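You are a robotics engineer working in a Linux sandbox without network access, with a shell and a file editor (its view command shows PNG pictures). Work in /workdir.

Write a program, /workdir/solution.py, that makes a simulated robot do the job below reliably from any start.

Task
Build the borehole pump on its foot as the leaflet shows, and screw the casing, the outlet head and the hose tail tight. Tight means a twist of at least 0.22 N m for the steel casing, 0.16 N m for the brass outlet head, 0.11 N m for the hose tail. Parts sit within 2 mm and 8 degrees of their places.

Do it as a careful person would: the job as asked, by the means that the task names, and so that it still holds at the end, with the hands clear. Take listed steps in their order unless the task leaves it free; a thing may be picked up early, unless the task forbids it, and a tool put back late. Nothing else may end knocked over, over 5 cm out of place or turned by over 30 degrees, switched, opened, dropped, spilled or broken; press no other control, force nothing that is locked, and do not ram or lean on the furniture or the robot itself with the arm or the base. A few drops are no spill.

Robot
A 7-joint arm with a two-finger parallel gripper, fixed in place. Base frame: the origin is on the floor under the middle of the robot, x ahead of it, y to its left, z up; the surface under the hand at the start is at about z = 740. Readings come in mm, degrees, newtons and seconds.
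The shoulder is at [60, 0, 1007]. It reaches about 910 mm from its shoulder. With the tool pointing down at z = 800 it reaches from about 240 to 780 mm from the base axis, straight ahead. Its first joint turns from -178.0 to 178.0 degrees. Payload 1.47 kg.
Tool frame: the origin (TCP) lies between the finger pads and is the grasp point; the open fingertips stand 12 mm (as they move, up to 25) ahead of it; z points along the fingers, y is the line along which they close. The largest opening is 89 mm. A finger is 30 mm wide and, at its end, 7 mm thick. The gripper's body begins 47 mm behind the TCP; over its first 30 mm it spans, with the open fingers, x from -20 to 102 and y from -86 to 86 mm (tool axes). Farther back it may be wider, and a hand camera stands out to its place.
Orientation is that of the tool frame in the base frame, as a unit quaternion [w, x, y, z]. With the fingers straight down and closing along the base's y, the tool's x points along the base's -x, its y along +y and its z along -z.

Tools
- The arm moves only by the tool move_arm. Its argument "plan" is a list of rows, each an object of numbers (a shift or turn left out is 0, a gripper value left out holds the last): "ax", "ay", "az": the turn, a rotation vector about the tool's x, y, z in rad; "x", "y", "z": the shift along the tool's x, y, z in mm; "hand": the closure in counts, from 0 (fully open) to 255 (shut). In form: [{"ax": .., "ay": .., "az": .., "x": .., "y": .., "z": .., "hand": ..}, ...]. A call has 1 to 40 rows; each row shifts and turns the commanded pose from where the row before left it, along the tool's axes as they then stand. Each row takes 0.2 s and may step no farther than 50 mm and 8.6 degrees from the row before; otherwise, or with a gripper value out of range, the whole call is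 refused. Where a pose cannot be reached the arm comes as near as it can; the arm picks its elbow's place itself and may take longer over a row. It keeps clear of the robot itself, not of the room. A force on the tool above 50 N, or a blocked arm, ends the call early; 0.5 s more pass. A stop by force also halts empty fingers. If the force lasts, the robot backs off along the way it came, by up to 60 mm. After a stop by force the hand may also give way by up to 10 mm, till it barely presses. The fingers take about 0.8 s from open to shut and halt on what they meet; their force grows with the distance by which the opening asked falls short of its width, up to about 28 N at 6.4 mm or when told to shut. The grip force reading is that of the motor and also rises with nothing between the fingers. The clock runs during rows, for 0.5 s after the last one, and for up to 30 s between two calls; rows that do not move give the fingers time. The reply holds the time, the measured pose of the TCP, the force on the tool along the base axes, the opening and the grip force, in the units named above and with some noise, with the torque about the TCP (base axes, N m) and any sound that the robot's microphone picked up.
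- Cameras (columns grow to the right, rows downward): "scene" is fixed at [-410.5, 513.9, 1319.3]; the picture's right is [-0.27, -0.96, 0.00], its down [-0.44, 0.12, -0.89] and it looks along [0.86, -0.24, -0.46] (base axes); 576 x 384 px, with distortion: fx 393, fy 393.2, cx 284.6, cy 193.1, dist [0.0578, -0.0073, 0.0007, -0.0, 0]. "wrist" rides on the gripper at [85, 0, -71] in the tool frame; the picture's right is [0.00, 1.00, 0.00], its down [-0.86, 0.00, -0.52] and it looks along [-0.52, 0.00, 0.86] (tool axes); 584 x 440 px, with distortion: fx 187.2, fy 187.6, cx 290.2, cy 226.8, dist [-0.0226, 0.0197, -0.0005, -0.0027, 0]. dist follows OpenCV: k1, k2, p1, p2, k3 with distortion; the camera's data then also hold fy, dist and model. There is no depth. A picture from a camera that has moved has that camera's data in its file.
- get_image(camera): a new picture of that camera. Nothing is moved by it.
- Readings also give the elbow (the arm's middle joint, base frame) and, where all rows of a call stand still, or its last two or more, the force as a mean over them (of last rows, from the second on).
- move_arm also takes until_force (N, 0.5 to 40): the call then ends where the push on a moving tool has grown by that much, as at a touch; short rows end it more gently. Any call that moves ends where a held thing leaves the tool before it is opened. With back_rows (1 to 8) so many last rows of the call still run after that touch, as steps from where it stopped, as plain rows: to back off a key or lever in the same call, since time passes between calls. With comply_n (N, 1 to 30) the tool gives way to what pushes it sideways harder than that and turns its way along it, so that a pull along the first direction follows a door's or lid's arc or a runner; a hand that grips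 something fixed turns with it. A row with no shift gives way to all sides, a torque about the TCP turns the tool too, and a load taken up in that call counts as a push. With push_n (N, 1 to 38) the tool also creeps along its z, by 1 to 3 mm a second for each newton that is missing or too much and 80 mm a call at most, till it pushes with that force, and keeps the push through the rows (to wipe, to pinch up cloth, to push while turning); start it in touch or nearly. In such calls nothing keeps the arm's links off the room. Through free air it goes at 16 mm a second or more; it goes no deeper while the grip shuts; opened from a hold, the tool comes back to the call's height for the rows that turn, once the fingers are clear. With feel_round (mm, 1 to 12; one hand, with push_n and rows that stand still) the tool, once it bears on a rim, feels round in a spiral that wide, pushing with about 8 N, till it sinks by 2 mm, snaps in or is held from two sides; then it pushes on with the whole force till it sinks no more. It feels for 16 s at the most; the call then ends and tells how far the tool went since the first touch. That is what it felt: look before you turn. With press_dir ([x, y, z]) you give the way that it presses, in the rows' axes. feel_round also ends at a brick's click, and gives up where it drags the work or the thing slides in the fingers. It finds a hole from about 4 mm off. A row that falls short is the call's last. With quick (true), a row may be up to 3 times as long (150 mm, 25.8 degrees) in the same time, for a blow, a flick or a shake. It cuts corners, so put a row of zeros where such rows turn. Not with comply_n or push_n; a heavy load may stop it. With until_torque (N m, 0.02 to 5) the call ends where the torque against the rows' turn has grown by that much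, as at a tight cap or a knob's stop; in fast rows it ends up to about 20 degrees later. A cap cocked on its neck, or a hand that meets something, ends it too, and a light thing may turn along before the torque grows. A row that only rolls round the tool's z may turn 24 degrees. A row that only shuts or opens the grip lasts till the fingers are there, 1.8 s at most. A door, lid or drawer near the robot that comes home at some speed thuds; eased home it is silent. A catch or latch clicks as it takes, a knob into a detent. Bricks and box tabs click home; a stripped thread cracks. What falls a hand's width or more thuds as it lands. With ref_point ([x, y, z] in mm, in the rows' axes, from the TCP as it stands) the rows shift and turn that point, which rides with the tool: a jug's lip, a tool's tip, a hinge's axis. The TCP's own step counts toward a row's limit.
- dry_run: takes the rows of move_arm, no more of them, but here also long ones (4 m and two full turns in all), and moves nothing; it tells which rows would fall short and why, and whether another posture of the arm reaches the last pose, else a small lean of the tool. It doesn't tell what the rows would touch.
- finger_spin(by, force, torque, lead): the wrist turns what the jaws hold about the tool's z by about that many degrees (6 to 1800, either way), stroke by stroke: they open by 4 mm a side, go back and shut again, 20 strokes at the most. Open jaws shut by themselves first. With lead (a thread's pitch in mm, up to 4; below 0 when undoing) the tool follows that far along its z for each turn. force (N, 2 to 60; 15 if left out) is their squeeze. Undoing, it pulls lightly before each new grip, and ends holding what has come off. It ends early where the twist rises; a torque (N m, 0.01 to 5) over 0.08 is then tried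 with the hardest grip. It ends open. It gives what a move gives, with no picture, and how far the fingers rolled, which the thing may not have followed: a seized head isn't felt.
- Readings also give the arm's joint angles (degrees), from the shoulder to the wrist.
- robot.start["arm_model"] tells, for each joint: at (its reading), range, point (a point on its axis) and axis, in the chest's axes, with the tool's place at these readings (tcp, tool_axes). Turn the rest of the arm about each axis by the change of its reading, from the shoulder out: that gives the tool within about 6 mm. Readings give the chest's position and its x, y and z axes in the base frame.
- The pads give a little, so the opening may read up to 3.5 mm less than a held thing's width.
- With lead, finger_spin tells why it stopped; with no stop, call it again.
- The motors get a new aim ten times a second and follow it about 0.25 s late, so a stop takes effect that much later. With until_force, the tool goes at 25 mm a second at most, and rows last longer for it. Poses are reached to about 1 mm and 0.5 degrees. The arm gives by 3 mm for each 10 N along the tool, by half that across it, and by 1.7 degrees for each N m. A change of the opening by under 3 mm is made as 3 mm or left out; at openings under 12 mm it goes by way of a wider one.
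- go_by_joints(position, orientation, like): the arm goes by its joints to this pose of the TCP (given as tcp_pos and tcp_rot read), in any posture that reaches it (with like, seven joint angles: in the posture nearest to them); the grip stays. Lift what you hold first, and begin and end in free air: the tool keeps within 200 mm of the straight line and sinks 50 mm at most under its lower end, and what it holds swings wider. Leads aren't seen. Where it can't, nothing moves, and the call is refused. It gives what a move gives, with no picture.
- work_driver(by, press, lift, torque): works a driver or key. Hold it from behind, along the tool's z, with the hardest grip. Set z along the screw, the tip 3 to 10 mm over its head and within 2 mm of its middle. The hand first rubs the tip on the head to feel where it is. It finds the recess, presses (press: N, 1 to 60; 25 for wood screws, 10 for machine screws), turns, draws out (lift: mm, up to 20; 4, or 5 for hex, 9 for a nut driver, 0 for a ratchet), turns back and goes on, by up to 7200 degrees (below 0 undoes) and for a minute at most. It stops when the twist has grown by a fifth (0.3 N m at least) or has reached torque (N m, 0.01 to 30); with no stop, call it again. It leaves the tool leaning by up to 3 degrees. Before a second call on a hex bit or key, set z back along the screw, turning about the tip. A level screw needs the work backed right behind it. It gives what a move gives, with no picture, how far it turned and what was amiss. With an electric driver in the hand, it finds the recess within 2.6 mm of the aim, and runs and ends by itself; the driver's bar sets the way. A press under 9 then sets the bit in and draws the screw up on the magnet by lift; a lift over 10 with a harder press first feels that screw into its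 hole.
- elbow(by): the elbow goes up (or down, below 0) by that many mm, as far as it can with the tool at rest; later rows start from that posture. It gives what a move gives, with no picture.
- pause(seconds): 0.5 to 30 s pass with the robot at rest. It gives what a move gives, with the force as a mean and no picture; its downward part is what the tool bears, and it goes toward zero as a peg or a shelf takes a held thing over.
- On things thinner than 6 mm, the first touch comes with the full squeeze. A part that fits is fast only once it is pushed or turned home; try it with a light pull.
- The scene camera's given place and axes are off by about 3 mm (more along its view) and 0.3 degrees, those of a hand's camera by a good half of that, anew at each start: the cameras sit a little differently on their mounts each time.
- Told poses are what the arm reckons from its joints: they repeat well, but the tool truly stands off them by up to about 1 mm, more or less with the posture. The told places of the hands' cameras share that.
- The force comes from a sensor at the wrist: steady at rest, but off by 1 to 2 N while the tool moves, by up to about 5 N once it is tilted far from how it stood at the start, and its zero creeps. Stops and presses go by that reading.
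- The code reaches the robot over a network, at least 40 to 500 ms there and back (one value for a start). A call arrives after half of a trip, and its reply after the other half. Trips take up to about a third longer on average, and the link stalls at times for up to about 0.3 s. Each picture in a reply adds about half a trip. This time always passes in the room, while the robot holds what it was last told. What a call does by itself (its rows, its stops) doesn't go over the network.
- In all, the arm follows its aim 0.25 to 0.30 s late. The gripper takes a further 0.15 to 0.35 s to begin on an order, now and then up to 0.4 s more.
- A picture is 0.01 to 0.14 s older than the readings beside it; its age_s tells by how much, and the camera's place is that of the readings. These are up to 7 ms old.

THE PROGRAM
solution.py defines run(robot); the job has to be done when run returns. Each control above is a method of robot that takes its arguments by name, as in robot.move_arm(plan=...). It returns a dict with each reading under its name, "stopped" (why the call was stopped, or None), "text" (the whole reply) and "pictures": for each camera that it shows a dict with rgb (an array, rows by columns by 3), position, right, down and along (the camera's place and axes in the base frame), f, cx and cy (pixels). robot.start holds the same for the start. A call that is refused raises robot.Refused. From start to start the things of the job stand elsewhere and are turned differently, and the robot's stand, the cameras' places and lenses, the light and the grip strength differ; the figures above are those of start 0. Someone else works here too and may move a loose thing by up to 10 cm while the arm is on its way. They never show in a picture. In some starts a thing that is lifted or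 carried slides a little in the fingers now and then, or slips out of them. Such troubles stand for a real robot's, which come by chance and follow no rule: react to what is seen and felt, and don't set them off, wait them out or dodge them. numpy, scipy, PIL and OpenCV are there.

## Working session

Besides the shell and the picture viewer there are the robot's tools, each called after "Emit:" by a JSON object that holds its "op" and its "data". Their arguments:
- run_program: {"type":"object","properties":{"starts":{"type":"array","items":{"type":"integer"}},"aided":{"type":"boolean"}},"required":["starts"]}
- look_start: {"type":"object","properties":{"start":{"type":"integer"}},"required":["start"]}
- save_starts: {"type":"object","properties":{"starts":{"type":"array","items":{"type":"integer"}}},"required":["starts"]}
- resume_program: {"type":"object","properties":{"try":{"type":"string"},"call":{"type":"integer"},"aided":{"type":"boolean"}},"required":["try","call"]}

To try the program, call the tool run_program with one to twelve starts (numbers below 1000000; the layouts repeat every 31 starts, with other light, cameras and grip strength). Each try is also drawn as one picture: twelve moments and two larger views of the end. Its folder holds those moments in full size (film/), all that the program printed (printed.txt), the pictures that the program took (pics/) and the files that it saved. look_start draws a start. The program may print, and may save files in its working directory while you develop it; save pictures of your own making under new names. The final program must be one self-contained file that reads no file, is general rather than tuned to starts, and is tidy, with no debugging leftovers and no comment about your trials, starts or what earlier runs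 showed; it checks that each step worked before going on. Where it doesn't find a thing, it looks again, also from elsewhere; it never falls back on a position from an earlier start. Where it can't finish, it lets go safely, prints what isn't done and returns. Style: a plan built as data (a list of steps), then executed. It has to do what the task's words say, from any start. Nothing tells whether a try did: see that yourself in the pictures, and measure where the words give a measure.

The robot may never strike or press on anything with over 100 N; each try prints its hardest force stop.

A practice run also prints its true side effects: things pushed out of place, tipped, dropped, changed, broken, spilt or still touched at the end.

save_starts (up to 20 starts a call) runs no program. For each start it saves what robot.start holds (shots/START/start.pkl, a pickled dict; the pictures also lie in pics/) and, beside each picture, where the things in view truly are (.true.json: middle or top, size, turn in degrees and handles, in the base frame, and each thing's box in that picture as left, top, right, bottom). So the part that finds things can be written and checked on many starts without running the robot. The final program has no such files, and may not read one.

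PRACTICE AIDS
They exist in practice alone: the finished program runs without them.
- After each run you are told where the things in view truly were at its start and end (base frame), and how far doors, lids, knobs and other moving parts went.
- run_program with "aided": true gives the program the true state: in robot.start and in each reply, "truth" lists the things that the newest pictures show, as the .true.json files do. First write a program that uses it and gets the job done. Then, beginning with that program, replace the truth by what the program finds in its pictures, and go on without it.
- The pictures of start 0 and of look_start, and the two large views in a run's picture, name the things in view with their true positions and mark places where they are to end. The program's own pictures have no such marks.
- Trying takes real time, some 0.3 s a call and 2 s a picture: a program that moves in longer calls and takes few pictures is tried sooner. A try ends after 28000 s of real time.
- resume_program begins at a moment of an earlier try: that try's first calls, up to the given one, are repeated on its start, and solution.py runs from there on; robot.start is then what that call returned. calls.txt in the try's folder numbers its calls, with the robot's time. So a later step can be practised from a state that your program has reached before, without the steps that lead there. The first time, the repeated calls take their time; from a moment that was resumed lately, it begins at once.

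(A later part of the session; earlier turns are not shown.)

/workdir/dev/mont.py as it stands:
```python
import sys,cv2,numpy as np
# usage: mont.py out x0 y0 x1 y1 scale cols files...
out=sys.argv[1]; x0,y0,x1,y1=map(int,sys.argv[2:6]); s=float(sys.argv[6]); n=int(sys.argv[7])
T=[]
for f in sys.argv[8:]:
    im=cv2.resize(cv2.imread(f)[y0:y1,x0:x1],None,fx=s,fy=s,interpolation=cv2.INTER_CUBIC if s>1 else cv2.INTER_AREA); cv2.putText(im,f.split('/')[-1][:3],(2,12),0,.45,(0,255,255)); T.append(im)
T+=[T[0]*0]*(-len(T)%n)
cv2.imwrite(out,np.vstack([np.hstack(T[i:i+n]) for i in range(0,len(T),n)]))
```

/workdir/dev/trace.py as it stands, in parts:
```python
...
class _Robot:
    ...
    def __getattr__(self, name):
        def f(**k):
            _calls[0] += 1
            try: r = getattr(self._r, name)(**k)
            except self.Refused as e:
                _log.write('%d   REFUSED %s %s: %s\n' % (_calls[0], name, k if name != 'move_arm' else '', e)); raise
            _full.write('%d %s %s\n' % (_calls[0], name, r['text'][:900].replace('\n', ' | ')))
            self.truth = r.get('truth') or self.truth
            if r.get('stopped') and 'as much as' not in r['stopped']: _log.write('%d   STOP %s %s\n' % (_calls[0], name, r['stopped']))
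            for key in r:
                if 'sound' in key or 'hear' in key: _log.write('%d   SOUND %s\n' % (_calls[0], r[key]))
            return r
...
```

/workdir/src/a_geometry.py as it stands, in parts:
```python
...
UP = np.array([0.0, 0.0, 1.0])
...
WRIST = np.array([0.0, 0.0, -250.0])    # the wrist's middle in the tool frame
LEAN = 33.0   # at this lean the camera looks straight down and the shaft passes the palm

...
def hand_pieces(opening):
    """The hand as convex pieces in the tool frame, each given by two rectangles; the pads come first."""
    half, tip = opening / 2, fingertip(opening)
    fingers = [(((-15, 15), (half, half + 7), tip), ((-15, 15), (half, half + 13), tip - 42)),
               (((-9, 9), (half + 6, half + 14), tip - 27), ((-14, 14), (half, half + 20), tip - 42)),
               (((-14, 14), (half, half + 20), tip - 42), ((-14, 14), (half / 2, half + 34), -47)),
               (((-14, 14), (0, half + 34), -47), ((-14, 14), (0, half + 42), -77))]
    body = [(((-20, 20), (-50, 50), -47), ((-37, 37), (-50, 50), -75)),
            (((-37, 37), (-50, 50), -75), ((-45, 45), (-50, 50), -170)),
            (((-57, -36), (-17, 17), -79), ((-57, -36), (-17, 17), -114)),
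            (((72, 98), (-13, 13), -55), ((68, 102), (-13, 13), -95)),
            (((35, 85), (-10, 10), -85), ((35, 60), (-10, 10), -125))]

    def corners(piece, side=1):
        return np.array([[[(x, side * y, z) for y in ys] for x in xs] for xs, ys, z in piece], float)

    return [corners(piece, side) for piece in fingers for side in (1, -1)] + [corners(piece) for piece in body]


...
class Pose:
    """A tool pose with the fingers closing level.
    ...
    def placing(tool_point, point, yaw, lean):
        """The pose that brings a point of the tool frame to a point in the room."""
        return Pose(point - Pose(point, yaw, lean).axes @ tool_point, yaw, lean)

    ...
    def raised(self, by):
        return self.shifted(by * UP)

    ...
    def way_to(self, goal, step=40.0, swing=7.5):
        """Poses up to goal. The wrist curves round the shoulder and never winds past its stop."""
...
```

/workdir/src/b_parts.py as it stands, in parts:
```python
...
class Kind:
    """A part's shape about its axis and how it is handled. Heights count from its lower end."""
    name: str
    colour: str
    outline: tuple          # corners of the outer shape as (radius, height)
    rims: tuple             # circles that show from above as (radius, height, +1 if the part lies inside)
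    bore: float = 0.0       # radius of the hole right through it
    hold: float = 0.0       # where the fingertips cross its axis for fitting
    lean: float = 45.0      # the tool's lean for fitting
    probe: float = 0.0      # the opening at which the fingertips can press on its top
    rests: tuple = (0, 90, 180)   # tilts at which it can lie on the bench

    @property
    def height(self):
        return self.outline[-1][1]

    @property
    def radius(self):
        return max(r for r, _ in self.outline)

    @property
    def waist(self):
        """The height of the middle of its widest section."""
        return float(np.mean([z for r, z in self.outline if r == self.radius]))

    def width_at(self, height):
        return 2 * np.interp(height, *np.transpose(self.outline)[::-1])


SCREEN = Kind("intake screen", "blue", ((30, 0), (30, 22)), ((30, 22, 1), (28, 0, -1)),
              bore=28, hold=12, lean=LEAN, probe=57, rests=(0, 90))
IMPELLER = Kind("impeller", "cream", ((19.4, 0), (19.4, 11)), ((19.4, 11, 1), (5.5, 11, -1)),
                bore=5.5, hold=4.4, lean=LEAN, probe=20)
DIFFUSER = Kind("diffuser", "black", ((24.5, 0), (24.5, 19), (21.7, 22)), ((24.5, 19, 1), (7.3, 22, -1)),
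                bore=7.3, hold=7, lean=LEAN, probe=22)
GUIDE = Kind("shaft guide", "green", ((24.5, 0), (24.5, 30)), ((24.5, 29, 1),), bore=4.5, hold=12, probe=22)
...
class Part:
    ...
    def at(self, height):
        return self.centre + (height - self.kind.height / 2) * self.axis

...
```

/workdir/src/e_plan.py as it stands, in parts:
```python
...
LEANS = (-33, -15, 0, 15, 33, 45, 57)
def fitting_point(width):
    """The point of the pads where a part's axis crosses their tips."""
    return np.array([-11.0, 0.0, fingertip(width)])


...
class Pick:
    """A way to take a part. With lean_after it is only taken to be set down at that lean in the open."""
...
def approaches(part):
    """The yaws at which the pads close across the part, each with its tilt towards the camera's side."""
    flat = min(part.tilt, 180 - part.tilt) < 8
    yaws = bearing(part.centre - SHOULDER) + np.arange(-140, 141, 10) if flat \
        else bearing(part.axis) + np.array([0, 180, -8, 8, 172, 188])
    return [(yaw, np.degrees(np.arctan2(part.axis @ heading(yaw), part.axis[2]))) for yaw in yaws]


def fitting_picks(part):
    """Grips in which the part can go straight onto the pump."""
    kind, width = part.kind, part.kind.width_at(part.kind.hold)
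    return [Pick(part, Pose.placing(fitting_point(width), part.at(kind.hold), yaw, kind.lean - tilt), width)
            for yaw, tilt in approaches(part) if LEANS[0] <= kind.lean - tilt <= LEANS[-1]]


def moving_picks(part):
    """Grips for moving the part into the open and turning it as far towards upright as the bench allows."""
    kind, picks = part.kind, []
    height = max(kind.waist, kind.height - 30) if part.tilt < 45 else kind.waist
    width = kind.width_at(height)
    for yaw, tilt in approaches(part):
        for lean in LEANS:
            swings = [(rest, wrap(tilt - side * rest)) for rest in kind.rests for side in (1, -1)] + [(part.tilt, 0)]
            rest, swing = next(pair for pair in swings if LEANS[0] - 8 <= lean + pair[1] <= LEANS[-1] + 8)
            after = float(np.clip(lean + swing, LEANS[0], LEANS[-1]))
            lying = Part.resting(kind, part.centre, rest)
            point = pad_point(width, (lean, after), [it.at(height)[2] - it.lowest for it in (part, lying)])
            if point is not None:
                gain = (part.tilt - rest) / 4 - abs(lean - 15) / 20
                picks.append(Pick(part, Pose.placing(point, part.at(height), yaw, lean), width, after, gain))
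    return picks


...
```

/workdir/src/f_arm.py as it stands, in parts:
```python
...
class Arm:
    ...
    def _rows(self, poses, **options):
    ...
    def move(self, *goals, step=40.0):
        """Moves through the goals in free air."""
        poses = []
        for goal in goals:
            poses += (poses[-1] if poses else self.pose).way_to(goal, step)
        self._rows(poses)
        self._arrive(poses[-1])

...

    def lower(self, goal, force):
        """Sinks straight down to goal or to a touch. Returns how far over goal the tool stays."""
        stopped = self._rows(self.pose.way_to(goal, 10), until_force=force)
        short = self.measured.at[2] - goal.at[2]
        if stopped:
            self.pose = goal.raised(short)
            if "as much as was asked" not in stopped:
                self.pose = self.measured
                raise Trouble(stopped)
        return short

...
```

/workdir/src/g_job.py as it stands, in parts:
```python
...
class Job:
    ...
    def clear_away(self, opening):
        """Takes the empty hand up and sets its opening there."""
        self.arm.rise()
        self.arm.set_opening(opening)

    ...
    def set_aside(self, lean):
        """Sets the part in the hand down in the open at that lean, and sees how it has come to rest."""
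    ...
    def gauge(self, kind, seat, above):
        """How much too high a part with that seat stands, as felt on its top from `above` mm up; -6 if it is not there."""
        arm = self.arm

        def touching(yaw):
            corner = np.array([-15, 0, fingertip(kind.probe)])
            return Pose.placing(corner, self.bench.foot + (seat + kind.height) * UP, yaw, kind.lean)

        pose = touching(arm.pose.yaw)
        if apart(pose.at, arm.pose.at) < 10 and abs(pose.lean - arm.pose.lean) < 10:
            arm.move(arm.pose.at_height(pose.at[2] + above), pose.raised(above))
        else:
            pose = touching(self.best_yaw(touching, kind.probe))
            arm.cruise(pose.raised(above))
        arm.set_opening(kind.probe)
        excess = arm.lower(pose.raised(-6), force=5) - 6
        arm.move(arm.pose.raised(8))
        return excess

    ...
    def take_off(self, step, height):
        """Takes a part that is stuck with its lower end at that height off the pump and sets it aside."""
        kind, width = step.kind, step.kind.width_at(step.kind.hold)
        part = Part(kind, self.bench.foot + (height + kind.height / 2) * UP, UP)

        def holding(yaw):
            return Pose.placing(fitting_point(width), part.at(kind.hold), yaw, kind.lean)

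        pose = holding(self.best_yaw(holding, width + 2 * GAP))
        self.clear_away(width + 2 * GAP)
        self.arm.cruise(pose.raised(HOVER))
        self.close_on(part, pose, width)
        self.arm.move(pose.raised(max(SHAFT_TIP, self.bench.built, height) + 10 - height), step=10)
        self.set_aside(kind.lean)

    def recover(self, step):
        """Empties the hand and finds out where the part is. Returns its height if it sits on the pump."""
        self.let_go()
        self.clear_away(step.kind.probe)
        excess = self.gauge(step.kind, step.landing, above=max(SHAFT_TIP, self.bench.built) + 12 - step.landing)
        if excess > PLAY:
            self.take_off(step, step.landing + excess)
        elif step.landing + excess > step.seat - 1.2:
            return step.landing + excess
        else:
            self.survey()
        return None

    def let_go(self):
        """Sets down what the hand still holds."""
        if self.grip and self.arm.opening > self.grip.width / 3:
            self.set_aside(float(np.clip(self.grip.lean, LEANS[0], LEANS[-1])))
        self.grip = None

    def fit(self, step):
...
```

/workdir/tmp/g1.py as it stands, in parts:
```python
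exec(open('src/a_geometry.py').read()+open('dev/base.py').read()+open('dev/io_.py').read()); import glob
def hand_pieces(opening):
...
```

```bash
cd /workdir
python - <<'EOF'
p='src/a_geometry.py'; s=open(p).read()
s=s.replace("body = [(((-20, 20), (-50, 50), -47)","body = [(((-24, 29), (-50, 50), -47)")
s=s.replace("LEAN = 33.0   # at this lean the camera looks straight down and the shaft passes the palm","LEAN = 33.0   # at this lean the camera looks straight down")
open(p,'w').write(s)
p='src/b_parts.py'; s=open(p).read()
s=s.replace("    lean: float = 45.0      # the tool's lean for fitting\n","    leans: tuple = (45, 33)   # the tool's leans for fitting; the shaft has to pass between palm and camera\n")
s=s.replace("hold=12, lean=LEAN, probe=57","hold=13, leans=(37.3,), probe=57").replace("hold=4.4, lean=LEAN","hold=4.8, leans=(45, 37)").replace("hold=7, lean=LEAN","hold=7, leans=(45, 37)")
open(p,'w').write(s)
p='src/e_plan.py'; s=open(p).read()
old=s[s.index("    return [Pick(part, Pose.placing(fitting_point"):s.index("def moving_picks")]
s=s.replace(old,'''    return [Pick(part, Pose.placing(fitting_point(width), part.at(kind.hold), yaw, lean - tilt), width, gain=-2 * rank)
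            for rank, lean in enumerate(kind.leans) for yaw, tilt in approaches(part)
            if LEANS[0] <= lean - tilt <= LEANS[-1]]


''')
open(p,'w').write(s)
p='src/f_arm.py'; s=open(p).read()
old=s[s.index("    def lower(self"):s.index("        short = self.measured")]
s=s.replace(old,'''    def lower(self, goal, force, gently=10.0):
        """Sinks straight down to goal or to a touch, the last mm gently. Returns how far over goal the tool stays."""
        near = goal.raised(np.clip(self.pose.at[2] - goal.at[2], 0, gently))
        stopped = self._rows(self.pose.way_to(near, 10) + near.way_to(goal, 2), until_force=force)
''')
open(p,'w').write(s)
p='src/g_job.py'; s=open(p).read()
s=s.replace("(seat + kind.height) * UP, yaw, kind.lean)","(seat + kind.height) * UP, yaw, 45)")
s=s.replace("abs(pose.lean - arm.pose.lean) < 10","abs(pose.lean - arm.pose.lean) < 20")
s=s.replace("excess = arm.lower(pose.raised(-6), force=5) - 6","excess = arm.lower(pose.raised(-6), force=4, gently=above + 6) - 6")
s=s.replace("yaw, kind.lean)","yaw, kind.leans[0])").replace("self.set_aside(kind.lean)","self.set_aside(kind.leans[0])")
s=s.replace('''        self.let_go()
        self.clear_away(step.kind.probe)
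''','''        if self.let_go():
            return None
        self.clear_away(step.kind.probe)
''')
s=s.replace('''        """Sets down what the hand still holds."""
        if self.grip and self.arm.opening > self.grip.width / 3:
            self.set_aside(float(np.clip(self.grip.lean, LEANS[0], LEANS[-1])))
        self.grip = None
''','''        """Sets down what the hand still holds, and tells whether there was anything."""
        holding = bool(self.grip) and self.arm.opening > self.grip.width / 3
        if holding:
            self.arm.move(self.arm.pose.raised(20))
            self.set_aside(float(np.clip(self.grip.lean, LEANS[0], LEANS[-1])))
        self.grip = None
        return holding
''')
open(p,'w').write(s)
p='dev/trace.py'; s=open(p).read()
s=s.replace("r['text'][:900].replace('\\n', ' | ')","' | '.join(l for l in r['text'].split('\\n') if not l.startswith(('chest', 'elbow', 'joints allow', 'stops so', 'tcp_rot')))[:700]")
open(p,'w').write(s)
EOF
dev/build.sh dev/trace.py
```

```text
1513 solution.py
```

Emit:
{"op": "run_program", "data": {"starts": [0], "aided": true}}

```text
start 0: the program ran to its end; ended at 1324 s after 526 calls; force stops 0; side effects: none; picture: runs/027_start0/film.png
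truly, at the start (base frame, mm): blue intake screen middle [378.0, 616.0, 751.0], turned -134.0 degrees; cream impeller middle [202.0, 484.0, 746.0], turned 101.0 degrees; black diffuser middle [575.0, 221.0, 751.0], turned -35.0 degrees; cream impeller middle [284.0, 210.0, 746.0], turned 122.0 degrees; black diffuser middle [462.0, 57.0, 751.0], turned -15.0 degrees; cream impeller middle [136.0, 435.0, 746.0], turned -141.0 degrees; black diffuser middle [369.0, 134.0, 751.0], turned 161.0 degrees; cream impeller middle [323.0, 298.0, 746.0], turned 22.0 degrees; black diffuser middle [539.0, 123.0, 751.0], turned -67.0 degrees; cream impeller middle [410.0, 423.0, 746.0], turned -60.0 degrees; black diffuser middle [665.0, 210.0, 751.0], turned -48.0 degrees; green shaft guide middle [699.0, 143.0, 755.0], turned 118.0 degrees; red poppet middle [186.0, 332.0, 755.0], turned 1.0 degrees; steel casing middle [628.0, -3.0, 812.0], turned -3.0 degrees; brass outlet head middle [424.0, 194.0, 758.0], turned -146.0 degrees; hose tail middle [292.0, 351.0, 763.0], turned 134.0 degrees
truly, at the end (base frame, mm): blue intake screen middle [345.0, 264.0, 751.0], turned -158.0 degrees; steel casing middle [445.0, 290.0, 864.0], turned 40.0 degrees; brass outlet head middle [445.0, 290.0, 948.0], turned -133.0 degrees; hose tail middle [445.0, 290.0, 980.0], turned 109.0 degrees; leaflet middle [622.0, 457.0, 873.0], turned -44.0 degrees; small drilled block middle [301.0, 491.0, 751.0], turned -45.0 degrees
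Trouble with the impeller: the held thing left the tool; the commanded pose is now the measured one
Trouble with the casing: the casing has not become tight
Trouble with the outlet head: the outlet head has not become tight
Trouble with the hose tail: the hose tail has not become tight
The pump is built, and its three threads are tight.
calls 526 real 696 s
```

```bash
cd /workdir && cat runs/027_start0/log.txt | grep -v "> carry" | cut -c1-215 | sed -n '1,62p'
```

```text
13   find_foot() -> None [445.6 289.2 740. ] 44.92 [ 0.3  2.   0.7 -0.1  0.2 -0. ]
51   examine(poppet[188.3 330.7 755. ] t0/0) -> poppet[187.  330.7 755. ] t0/0 
65   examine(tail[293.6 350.7 764.5] t25/166) -> tail[291.7 350.3 763. ] t0/0 
65   survey() -> None 16 parts ()
65 > fit (intake screen@28)
65   choose(intake screen) -> screen[378.2 613.6 751. ] t0/0 P[374.3 613.4 776.2] y3 l37.3 r-72 >None 
70   rims screen[378.2 613.6 751. ] t0/0 moved [-0.   0.9 -0. ] share 0.80 tilt 0.0
72   lower(P[374.3 614.4 776.2] y3 l37.3 r-72) -> 0.78 d[-1.2 -0.3  0.8] F[-0.2, 0.3, -0.2]
73   close_on(screen[378.1 614.5 751. ] t0/0, P[374.3 614.4 776.2] y3 l37.3 r-72, 60.00) -> None o59.2 G[-12.2   0.   22.4] l37.3 j[ 75  50  -5  82 -46  43 102]
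75   rims screen[377.7 305.  930.4] t0/167 moved [ 1.9 -0.5 -2.5] share 0.88 tilt 1.0
75   look_in_hand() -> (., screen[379.6 304.5 927.9] t1/167) G[-12.2   0.1  25.6] l36.3 j[ 68 -12 -10 138 -49  52 103] [('e screen', [379.0, 305.0, 930.0], -150.0, 0)]
77   lower(P[440.4 290.4 803.8] y-13 l36.3 r-67) -> 1.47 d[-0.2  0.2  1.5] F[1.6, -0.6, 2.5]
81   lower(P[441.2 290.2 809.8] y-13 l45.0 r-71) -> 4.54 d[-0.5  0.6  0. ] F[-0.1, 0.1, 0.0]
82   gauge(intake screen, 28) -> -1.46 
82 > fit (impeller@67)
82   choose(impeller) -> impeller[323.4 296.6 745.5] t0/0 P[323.1 287.4 769.6] y88 l45.0 r65 >None 
86   STOP go_by_joints the held thing left the tool; the commanded pose is now the measured one
86   SOUND thud
86 > recover (impeller@67)
92   lower(P[445.2 282.1 840.3] y87 l45.0 r71) -> 0.72 d[-0.   0.1  0.7] F[-0.1, 0.3, -0.2]
93   gauge(impeller, 67) -> -5.28 
130   examine(poppet[187.7 330.7 755. ] t0/0) -> poppet[186.7 331.  755. ] t0/0 
144   examine(tail[294.2 350.3 764.5] t21/180) -> tail[291.7 350.3 763. ] t0/0 
144   survey() -> None 15 parts ()
144   choose(impeller) -> impeller[136.6 434.2 745.5] t0/0 P[143.6 428.2 769.6] y140 l45.0 r85 >None 
150   rims impeller[136.6 434.2 745.5] t0/0 moved [ 0.4 -0.2 -0.1] share 0.94 tilt 0.0
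152   lower(P[144.  428.1 769.5] y140 l45.0 r85) -> -0.06 d[ 0.   0.4 -0.1] F[0.0, 0.1, -0.1]
153   close_on(impeller[136.9 434.  745.4] t0/0, P[144.  428.1 769.5] y140 l45.0 r85, 38.80) -> None o38.8 G[-10.5  -0.   23.5] l45.0 j[  58   17    5  138   77   43 -145]
155   rims impeller[441.6 219.6 926.4] t0/-93 moved [ 0.7 -0.1 -1.2] share 0.76 tilt 0.5
155   look_in_hand() -> (., impeller[442.3 219.5 925.2] t1/87) G[-11.4   0.7  24.3] l45.5 j[  33  -12  -20  141   54   50 -110] [('impeller', [442.0, 220.0, 926.0], 166.0, 0)]
155   hex_corner(impeller[442.3 219.5 925.2] t1/87) -> 15.64 
157   lower(P[449.1 280.4 834.7] y116 l45.5 r102) -> 1.82 d[0.2 0.3 1.8] F[-1.6, -0.6, 4.7]
161   lower(P[448.7 282.8 840.3] y116 l45.0 r101) -> 5.42 d[-0.1  0.8  0. ] F[-0.1, -0.2, 0.8]
162   gauge(impeller, 67) -> -0.58 
162 > fit (diffuser@64)
162   choose(diffuser) -> diffuser[540.9 122.5 751. ] t0/0 P[534.2 127.4 770.9] y-36 l45.0 r-71 >None 
168   rims diffuser[540.9 122.5 751. ] t0/0 moved [-1.4 -0.1 -0.2] share 0.47 tilt 0.0
170   lower(P[532.8 127.3 770.7] y-36 l45.0 r-71) -> -0.22 d[-0.2  0.3 -0.2] F[0.1, 0.4, -0.2]
171   close_on(diffuser[539.6 122.4 750.8] t0/0, P[532.8 127.3 770.7] y-36 l45.0 r-71, 49.00) -> None o48.4 G[-8.2 -0.  19.9] l45.0 j[ 29  21  -2 132 -88  37 141]
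173   rims diffuser[376.6 305.2 931.3] t0/167 moved [ 0.6 -0.4 -0.9] share 0.90 tilt 1.3
173   look_in_hand() -> (., diffuser[377.3 304.8 930.4] t1/167) G[-8.3  0.3 21.1] l43.7 j[ 44 -11  17 141 -54  51 110] [('diffuser', [377.0, 306.0, 932.0], -45.0, 0)]
175   lower(P[437.3 291.4 833. ] y-13 l43.7 r-71) -> 1.73 d[ 0.8 -0.1  1.7] F[0.3, -1.1, 3.4]
179   lower(P[438.7 290.8 848.3] y-13 l45.0 r-71) -> 5.44 d[0.6 0.6 0. ] F[-0.1, 0.4, 0.5]
180   gauge(diffuser, 64) -> -0.56 
180 > fit (impeller@86)
180   choose(impeller) -> impeller[202.3 483.4 745.5] t0/0 P[196.8 476.  769.6] y54 l45.0 r-31 >None 
185   rims impeller[202.3 483.4 745.5] t0/0 moved [ 0.8 -0.7 -0.2] share 0.94 tilt 0.0
187   lower(P[197.6 475.3 769.4] y54 l45.0 r-31) -> 0.50 d[-0.5  0.3  0.5] F[0.1, 0.3, 0.0]
188   close_on(impeller[203.1 482.7 745.3] t0/0, P[197.6 475.3 769.4] y54 l45.0 r-31, 38.80) -> None o38.4 G[-10.5   0.   23.5] l45.0 j[  54   20   20  136 -132   27  146]
190   rims impeller[376.6 305.1 925.8] t0/-13 moved [ 0.6  0.3 -1.8] share 0.68 tilt 0.3
190   look_in_hand() -> (., impeller[377.2 305.4 924. ] t0/167) G[-11.4  -0.5  25.2] l44.6 j[ 47 -11  14 140 -55  51 111] [('impeller', [377.0, 306.0, 926.0], 35.0, 0)]
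190   hex_corner(impeller[377.2 305.4 924. ] t0/167) -> 6.05 
192   lower(P[437.4 294.2 854.4] y-34 l44.6 r-94) -> 1.68 d[0.4 0.3 1.7] F[-0.5, -0.1, 2.8]
196   lower(P[439.8 293.1 859.3] y-34 l45.0 r-94) -> 5.62 d[-0.2  0.4  0. ] F[-0.3, 0.3, 0.7]
197   gauge(impeller, 86) -> -0.38 
197 > fit (diffuser@83)
197   choose(diffuser) -> diffuser[576.3 219.9 751. ] t0/0 P[573.8 211.9 770.9] y73 l45.0 r68 >None 
203   rims diffuser[576.3 219.9 751. ] t0/0 moved [-0.5  0.  -0.2] share 0.47 tilt 0.0
205   lower(P[573.3 211.9 770.7] y73 l45.0 r68) -> 0.00 d[-0.3  0.3  0. ] F[0.1, 0.4, -0.3]
206   close_on(diffuser[575.7 219.9 750.8] t0/0, P[573.3 211.9 770.7] y73 l45.0 r68, 49.00) -> None o48.9 G[-8.2 -0.  19.9] l45.0 j[  15   29   -2  119   85   39 -133]
208   rims diffuser[441.1 219.5 930.5] t0/-93 moved [ 0.8 -0.1 -1.5] share 0.82 tilt 0.8
208   look_in_hand() -> (., diffuser[441.9 219.4 929. ] t1/-93) G[-9.3  0.8 21. ] l44.2 j[  15  -11   -3  140   57   53 -112] [('diffuser', [442.0, 220.0, 931.0], -21.0, 0)]
```

View /workdir/runs/027_start0/film.png

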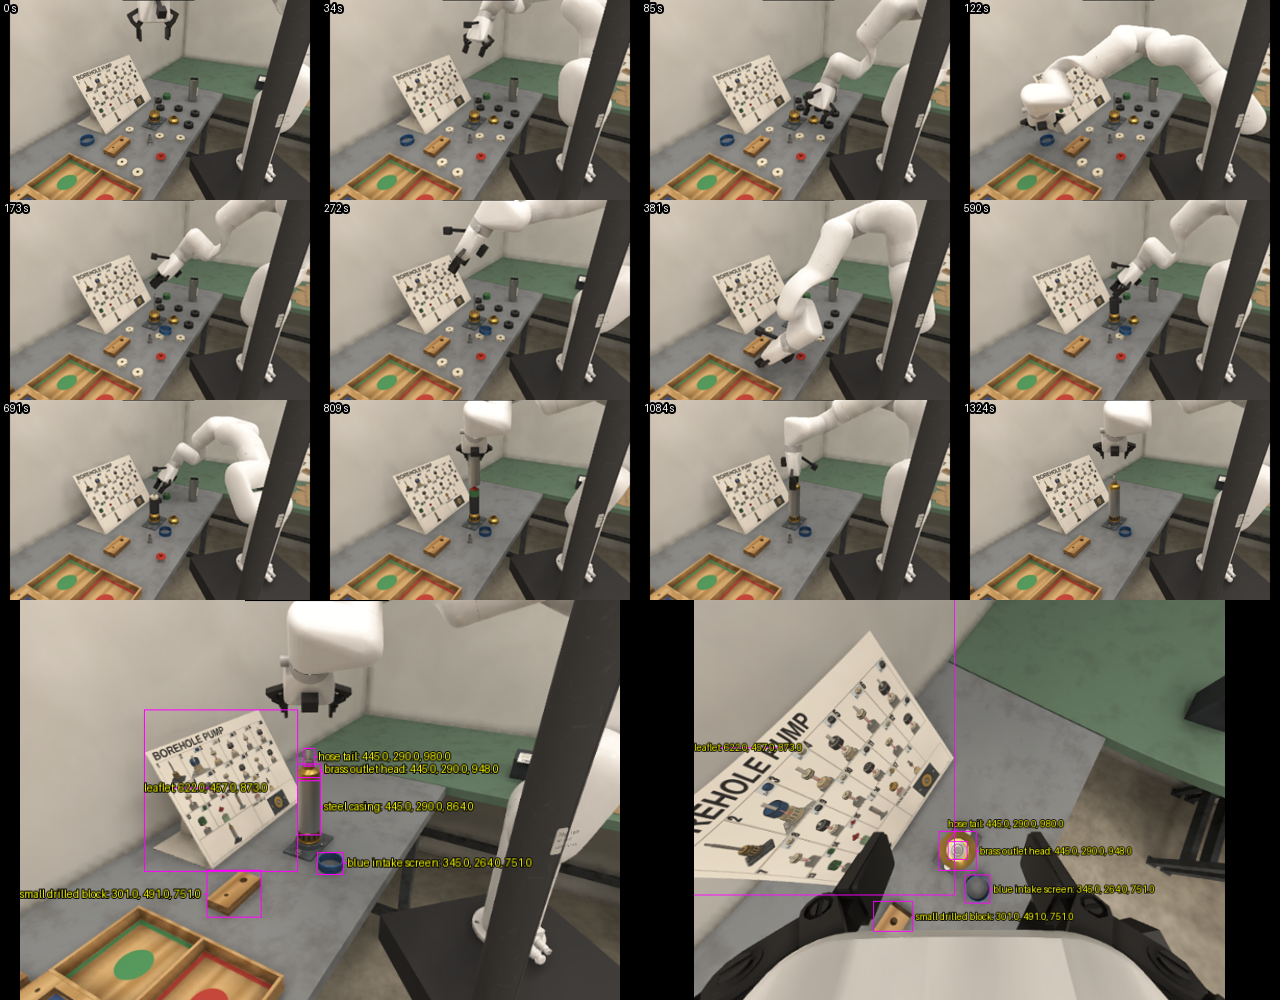

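```bash
cd /workdir && grep -v "> carry" runs/027_start0/log.txt | cut -c1-230 | sed -n '/fit (shaft guide/,$p' | grep -v "choose\|close_on" ; grep "hex_corner\|look_in_hand" runs/027_start0/log.txt | grep -A1 "look.*impeller" | sed 's/.*\[(//; s/.*hex_corner.*->/hex/' | tr '\n' ' '
```

```text
344 > fit (shaft guide@159)
350   rims guide[699.3 141.8 755. ] t0/0 moved [-0.5  0.1 -0.2] share 0.88 tilt 0.0
352   lower(P[692.3 146.9 775.7] y-37 l45.0 r-65) -> -0.20 d[ 0.2 -0.3 -0.2] F[0.0, 0.5, -0.2]
355   rims guide[377.3 304.9 935.1] t0/167 moved [-0.5  0.3 -1.6] share 0.80 tilt 0.1
355   look_in_hand() -> (., guide[376.8 305.2 933.6] t0/167) G[-10.4  -0.1  21.4] l45.0 j[ 48 -12  13 140 -54  52 110] [('ft guide', [377.0, 306.0, 935.0], 142.0, 0)]
357   lower(P[438.  290.8 933.4] y-13 l45.0 r-71) -> 1.06 d[-0.   0.2  1.1] F[-0.3, -0.2, 2.5]
361   lower(P[438.7 290.8 951.3] y-13 l45.0 r-71) -> 5.34 d[-0.4  0.4  0. ] F[-0.1, 0.4, 0.7]
362   gauge(shaft guide, 159) -> -0.66 
362 > fit (poppet@176)
367   rims poppet[186.7 331.  755. ] t0/0 moved [-0.3  0.2 -0.1] share 0.77 tilt 0.0
369   lower(P[177.8 326.4 787.3] y29 l45.0 r-70) -> -0.54 d[ 0.6 -0.1 -0.5] F[0.1, 0.5, -0.3]
372   rims poppet[378.  304.9 951.8] t0/167 moved [-0.3  0.7 -0.8] share 0.57 tilt 0.3
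372   look_in_hand() -> (., poppet[377.7 305.6 951. ] t0/167) G[-16.8  -0.6  30.2] l45.0 j[ 56 -14   6 138 -53  56 107] [('d poppet', [377.0, 306.0, 952.0], -42.0, 1)]
374   lower(P[436.3 290.7 961.2] y-13 l45.0 r-71) -> 2.27 d[0.3 0.7 2.3] F[-0.6, -0.7, 5.0]
378   lower(P[439.2 290.7 967.8] y-13 l45.0 r-71) -> 5.84 d[0.6 0.4 0. ] F[0.2, 0.2, -0.3]
379   gauge(poppet, 176) -> -0.16 
379 > fit (casing@52)
384   rims casing[629.1  -5.2 812. ] t0/0 moved [-1.5  1.8 -0.1] share 0.54 tilt 0.0
386   lower(P[622.7   2.5 877.1] y-51 l45.0 r-68) -> 0.03 d[-0.1  0.3  0. ] F[0.3, 0.2, -0.3]
389   rims casing[ 376.9  306.  1025.8] t0/-13 moved [ 1.3 -0.7 -1.9] share 0.78 tilt 0.4
389   look_in_hand() -> (., casing[ 378.1  305.3 1023.9] t0/-13) G[-41.1   0.3  53.8] l45.3 j[ 37 -21  22 128 -39  63  88] [('l casing', [378.0, 306.0, 1025.0], 34.0, 0)]
391   lower(P[436.6 291.6 932.5] y-13 l45.3 r-72) -> 1.66 d[ 0.6 -0.2  1.7] F[2.2, 0.0, 1.3]
395   lower(P[440.  290.5 961.5] y-13 l45.0 r-71) -> 5.10 d[0.3 0.5 0. ] F[-0.4, 0.3, 0.5]
396   gauge(casing, 56.50) -> -0.90 
396 > screw (casing@52, 56.50)
401   lower(P[445.6 289.2 925.3] y37 l0.0 r0) -> -0.40 d[-0.   0.2 -0.4] F[0.1, 0.1, -0.1]
402   spin(1320.00, 0.30) -> False [1050.0, 7, None] T[-0.02, 0.02, 0.01] P[445.5 289.3 921.8] y247 l0.6 r-150
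403   ! screw: Trouble('the casing has not become tight')
403 > recover (casing@52)
411   lower(P[440.  290.5 961.5] y-13 l45.0 r-71) -> 1.30 d[-0.3 -0.5  1.3] F[0.1, 0.4, -0.2]
412   gauge(casing, 56.50) -> -4.70 
412 > screw (casing@52, 51.80)
417   lower(P[445.6 289.2 920.6] y37 l0.0 r0) -> -0.19 d[ 0.3  0.1 -0.2] F[-0.1, 0.1, -0.2]
418   STOP finger_spin the twist at the wrist rose to the torque asked for
418   spin(191.22, 0.30) -> True [10.0, 2, 'the twist at the wrist rose to the torque asked for'] T[-0.01, -0.02, 0.01] P[445.8 289.5 920.6] y14 l-0.2 r-23
420   STOP move_arm stopped in row 3: the torque grew by the amount asked; the commanded pose is now the measured one
420   meets_twist(0.25) -> True [None, None, 'stopped in row 3: the torque grew by the amount asked; the commanded pose is now the measured one'] T[-0.02, -0.02, -0.06] P[445.8 289.5 920.7] y14 l-0.2 r-23
426   lower(P[440.  290.5 957. ] y-13 l45.0 r-71) -> 5.20 d[-0.2  0.   0. ] F[-0.3, 0.2, 0.4]
427   gauge(casing, 52) -> -0.80 
427 > fit (outlet head@190.5)
432   rims head[424.1 193.  757.8] t0/0 moved [ 0.  -0.2 -0.2] share 0.88 tilt 0.0
434   lower(P[422.5 185.4 772. ] y78 l45.0 r76) -> 0.49 d[-0.2  0.2  0.5] F[-0.3, 0.0, -0.2]
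437   rims head[441.6 219.  972. ] t0/87 moved [ 0.4  0.  -0.9] share 0.82 tilt 0.0
437   look_in_hand() -> (., head[442.  219.1 971.1] t0/87) G[-5.4  0.4 16.3] l45.0 j[  13  -14   -2  138   53   57 -107] [('let head', [442.0, 220.0, 972.0], -137.0, 0)]
439   lower(P[444.8 281.5 965.1] y87 l45.0 r71) -> 2.21 d[0.2 0.2 2.2] F[-0.9, -0.1, 1.4]
443   lower(P[445.2 282.1 992.8] y87 l45.0 r71) -> 5.22 d[-0.1  0.3  0. ] F[-0.2, -0.1, 0.8]
444   gauge(outlet head, 195.00) -> -0.78 
444 > screw (outlet head@190.5, 195.00)
449   lower(P[445.6 289.2 963.8] y37 l0.0 r0) -> -0.60 d[ 0.2 -0.5 -0.6] F[-0.1, 0.1, -0.2]
450   spin(1320.00, 0.22) -> False [1050.0, 7, None] T[-0.01, -0.01, 0.02] P[445.7 290.1 960.3] y247 l0.3 r-150
451   ! screw: Trouble('the outlet head has not become tight')
451 > recover (outlet head@190.5)
458   lower(P[438.7 290.8 992.8] y-13 l45.0 r-71) -> 0.92 d[0.5 0.  0.9] F[-0.1, 0.0, 2.7]
459   gauge(outlet head, 195.00) -> -5.08 
459 > screw (outlet head@190.5, 189.92)
464   lower(P[445.6 289.2 958.7] y37 l0.0 r0) -> 0.18 d[-0.   0.2  0.2] F[0.0, 0.0, 0.2]
465   STOP finger_spin the twist at the wrist rose to the torque asked for
465   spin(101.32, 0.22) -> True [10.0, 2, 'the twist at the wrist rose to the torque asked for'] T[0.03, -0.06, 0.01] P[445.5 289.5 958.9] y17 l0.0 r-20
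467   STOP move_arm stopped in row 4: the torque grew by the amount asked; the commanded pose is now the measured one
467   meets_twist(0.18) -> True [None, None, 'stopped in row 4: the torque grew by the amount asked; the commanded pose is now the measured one'] T[-0.03, -0.04, -0.09] P[445.5 289.5 958.9] y16 l0.0 r-21
473   lower(P[438.7 290.8 988.3] y-13 l45.0 r-71) -> 5.32 d[ 0.1 -0.5  0. ] F[-0.1, 0.4, 0.6]
474   gauge(outlet head, 190.50) -> -0.68 
474 > fit (hose tail@217)
480   rims tail[291.7 350.3 763. ] t0/0 moved [-4.  -4.4 -0. ] share 0.48 tilt 0.0
482   lower(P[290.5 336.5 792.4] y107 l45.0 r76) -> -0.01 d[ 0.1 -0.  -0. ] F[-0.5, 0.0, -0.1]
485   rims tail[442.2 218.8 996.6] t0/-93 moved [ 0.1  1.5 -0.3] share 0.64 tilt 0.0
485   look_in_hand() -> (., tail[442.3 220.3 996.3] t0/87) G[-12.9   0.   29.1] l45.1 j[  23  -17  -12  135   47   59 -100] [('ose tail', [442.0, 223.0, 998.0], 114.0, 0)]
487   lower(P[ 445.   277.7 1011.2] y87 l45.1 r72) -> 5.83 d[ 0.5 -0.   0. ] F[-0.3, -0.2, 0.5]
488   STOP move_arm stopped in row 3: it sank and bears again, or is held from two sides; the commanded pose is now the measured one
488   feel_down() -> None d[0. 0. 0.] F[-0.5, 0.6, 0.5]
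489   lower(P[ 445.1  275.8 1011.2] y87 l45.1 r73) -> 0.63 d[ 0.  -0.1  0.6] F[-1.0, 0.4, 2.0]
493   lower(P[ 445.3  282.6 1029.3] y87 l45.0 r72) -> 5.04 d[ 0.7 -0.2  0. ] F[-0.3, 0.0, 0.7]
494   gauge(hose tail, 221.50) -> -0.96 
494 > screw (hose tail@217, 221.50)
499   lower(P[445.6 289.2 997.4] y37 l0.0 r0) -> -0.52 d[ 0.1  0.  -0.5] F[-0.3, 0.1, 0.1]
500   spin(1320.00, 0.15) -> False [1050.0, 7, None] T[0.06, 0.01, 0.03] P[445.6 289.5 993.1] y247 l0.9 r-150
501   ! screw: Trouble('the hose tail has not become tight')
501 > recover (hose tail@217)
508   lower(P[ 439.2  290.7 1029.3] y-13 l45.0 r-71) -> 1.04 d[0.3 0.5 1. ] F[0.0, 0.1, 0.5]
509   gauge(hose tail, 221.50) -> -4.96 
509 > screw (hose tail@217, 216.54)
514   lower(P[445.6 289.2 992.5] y37 l0.0 r0) -> -0.46 d[ 0.1  0.1 -0.5] F[0.1, -0.5, 0.1]
515   STOP finger_spin the twist at the wrist rose to the torque asked for
515   spin(129.59, 0.15) -> True [20.0, 2, 'the twist at the wrist rose to the torque asked for'] T[0.04, 0.0, 0.02] P[445.6 289.7 992. ] y11 l0.1 r-26
517   STOP move_arm stopped in row 3: the torque grew by the amount asked; the commanded pose is now the measured one
517   meets_twist(0.13) -> True [None, None, 'stopped in row 3: the torque grew by the amount asked; the commanded pose is now the measured one'] T[0.06, 0.01, 0.08] P[445.6 289.7 992. ] y11 l0.1 r-26
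523   lower(P[ 439.2  290.7 1024.8] y-13 l45.0 r-71) -> 5.34 d[-0.1  0.1  0. ] F[-0.3, 0.0, 0.4]
524   gauge(hose tail, 217) -> -0.66 
'impeller', [442.0, 220.0, 926.0], 166.0, 0)] hex 15.64  -- 'impeller', [377.0, 306.0, 926.0], 35.0, 0)] hex 6.05  -- 'impeller', [442.0, 220.0, 927.0], -134.0, 0)] hex 16.69  -- 'impeller', [377.0, 306.0, 926.0], 136.0, 0)] hex -15.16  -- 'impeller', [442.0, 220.0, 925.0], 15.0, 0)] hex -16.70  
```

```bash
cd /workdir && cat > dev/pic.py <<'EOF'
import glob,sys
def pics_of(run):
    "call number (as in log.txt) -> picture file"
    calls=[int(l.split()[0]) for l in open(run+'/full.txt') if l.split()[1]=='get_image']
    fs=sorted(glob.glob(run+'/pics/*_wrist.png'),key=lambda f:int(f.split('/')[-1].split('_')[0]))[1:]
    return dict(zip(calls,fs))
if __name__=='__main__':
    P=pics_of(sys.argv[1]); print(' '.join(P[int(c)] for c in sys.argv[2:]))
EOF
python dev/mont.py tmp/a.png 212 170 372 330 2.2 4 $(python dev/pic.py runs/027_start0 168 173 384 389 480 485 367 372 432 437 150 155)
```

```text
(no output)
```

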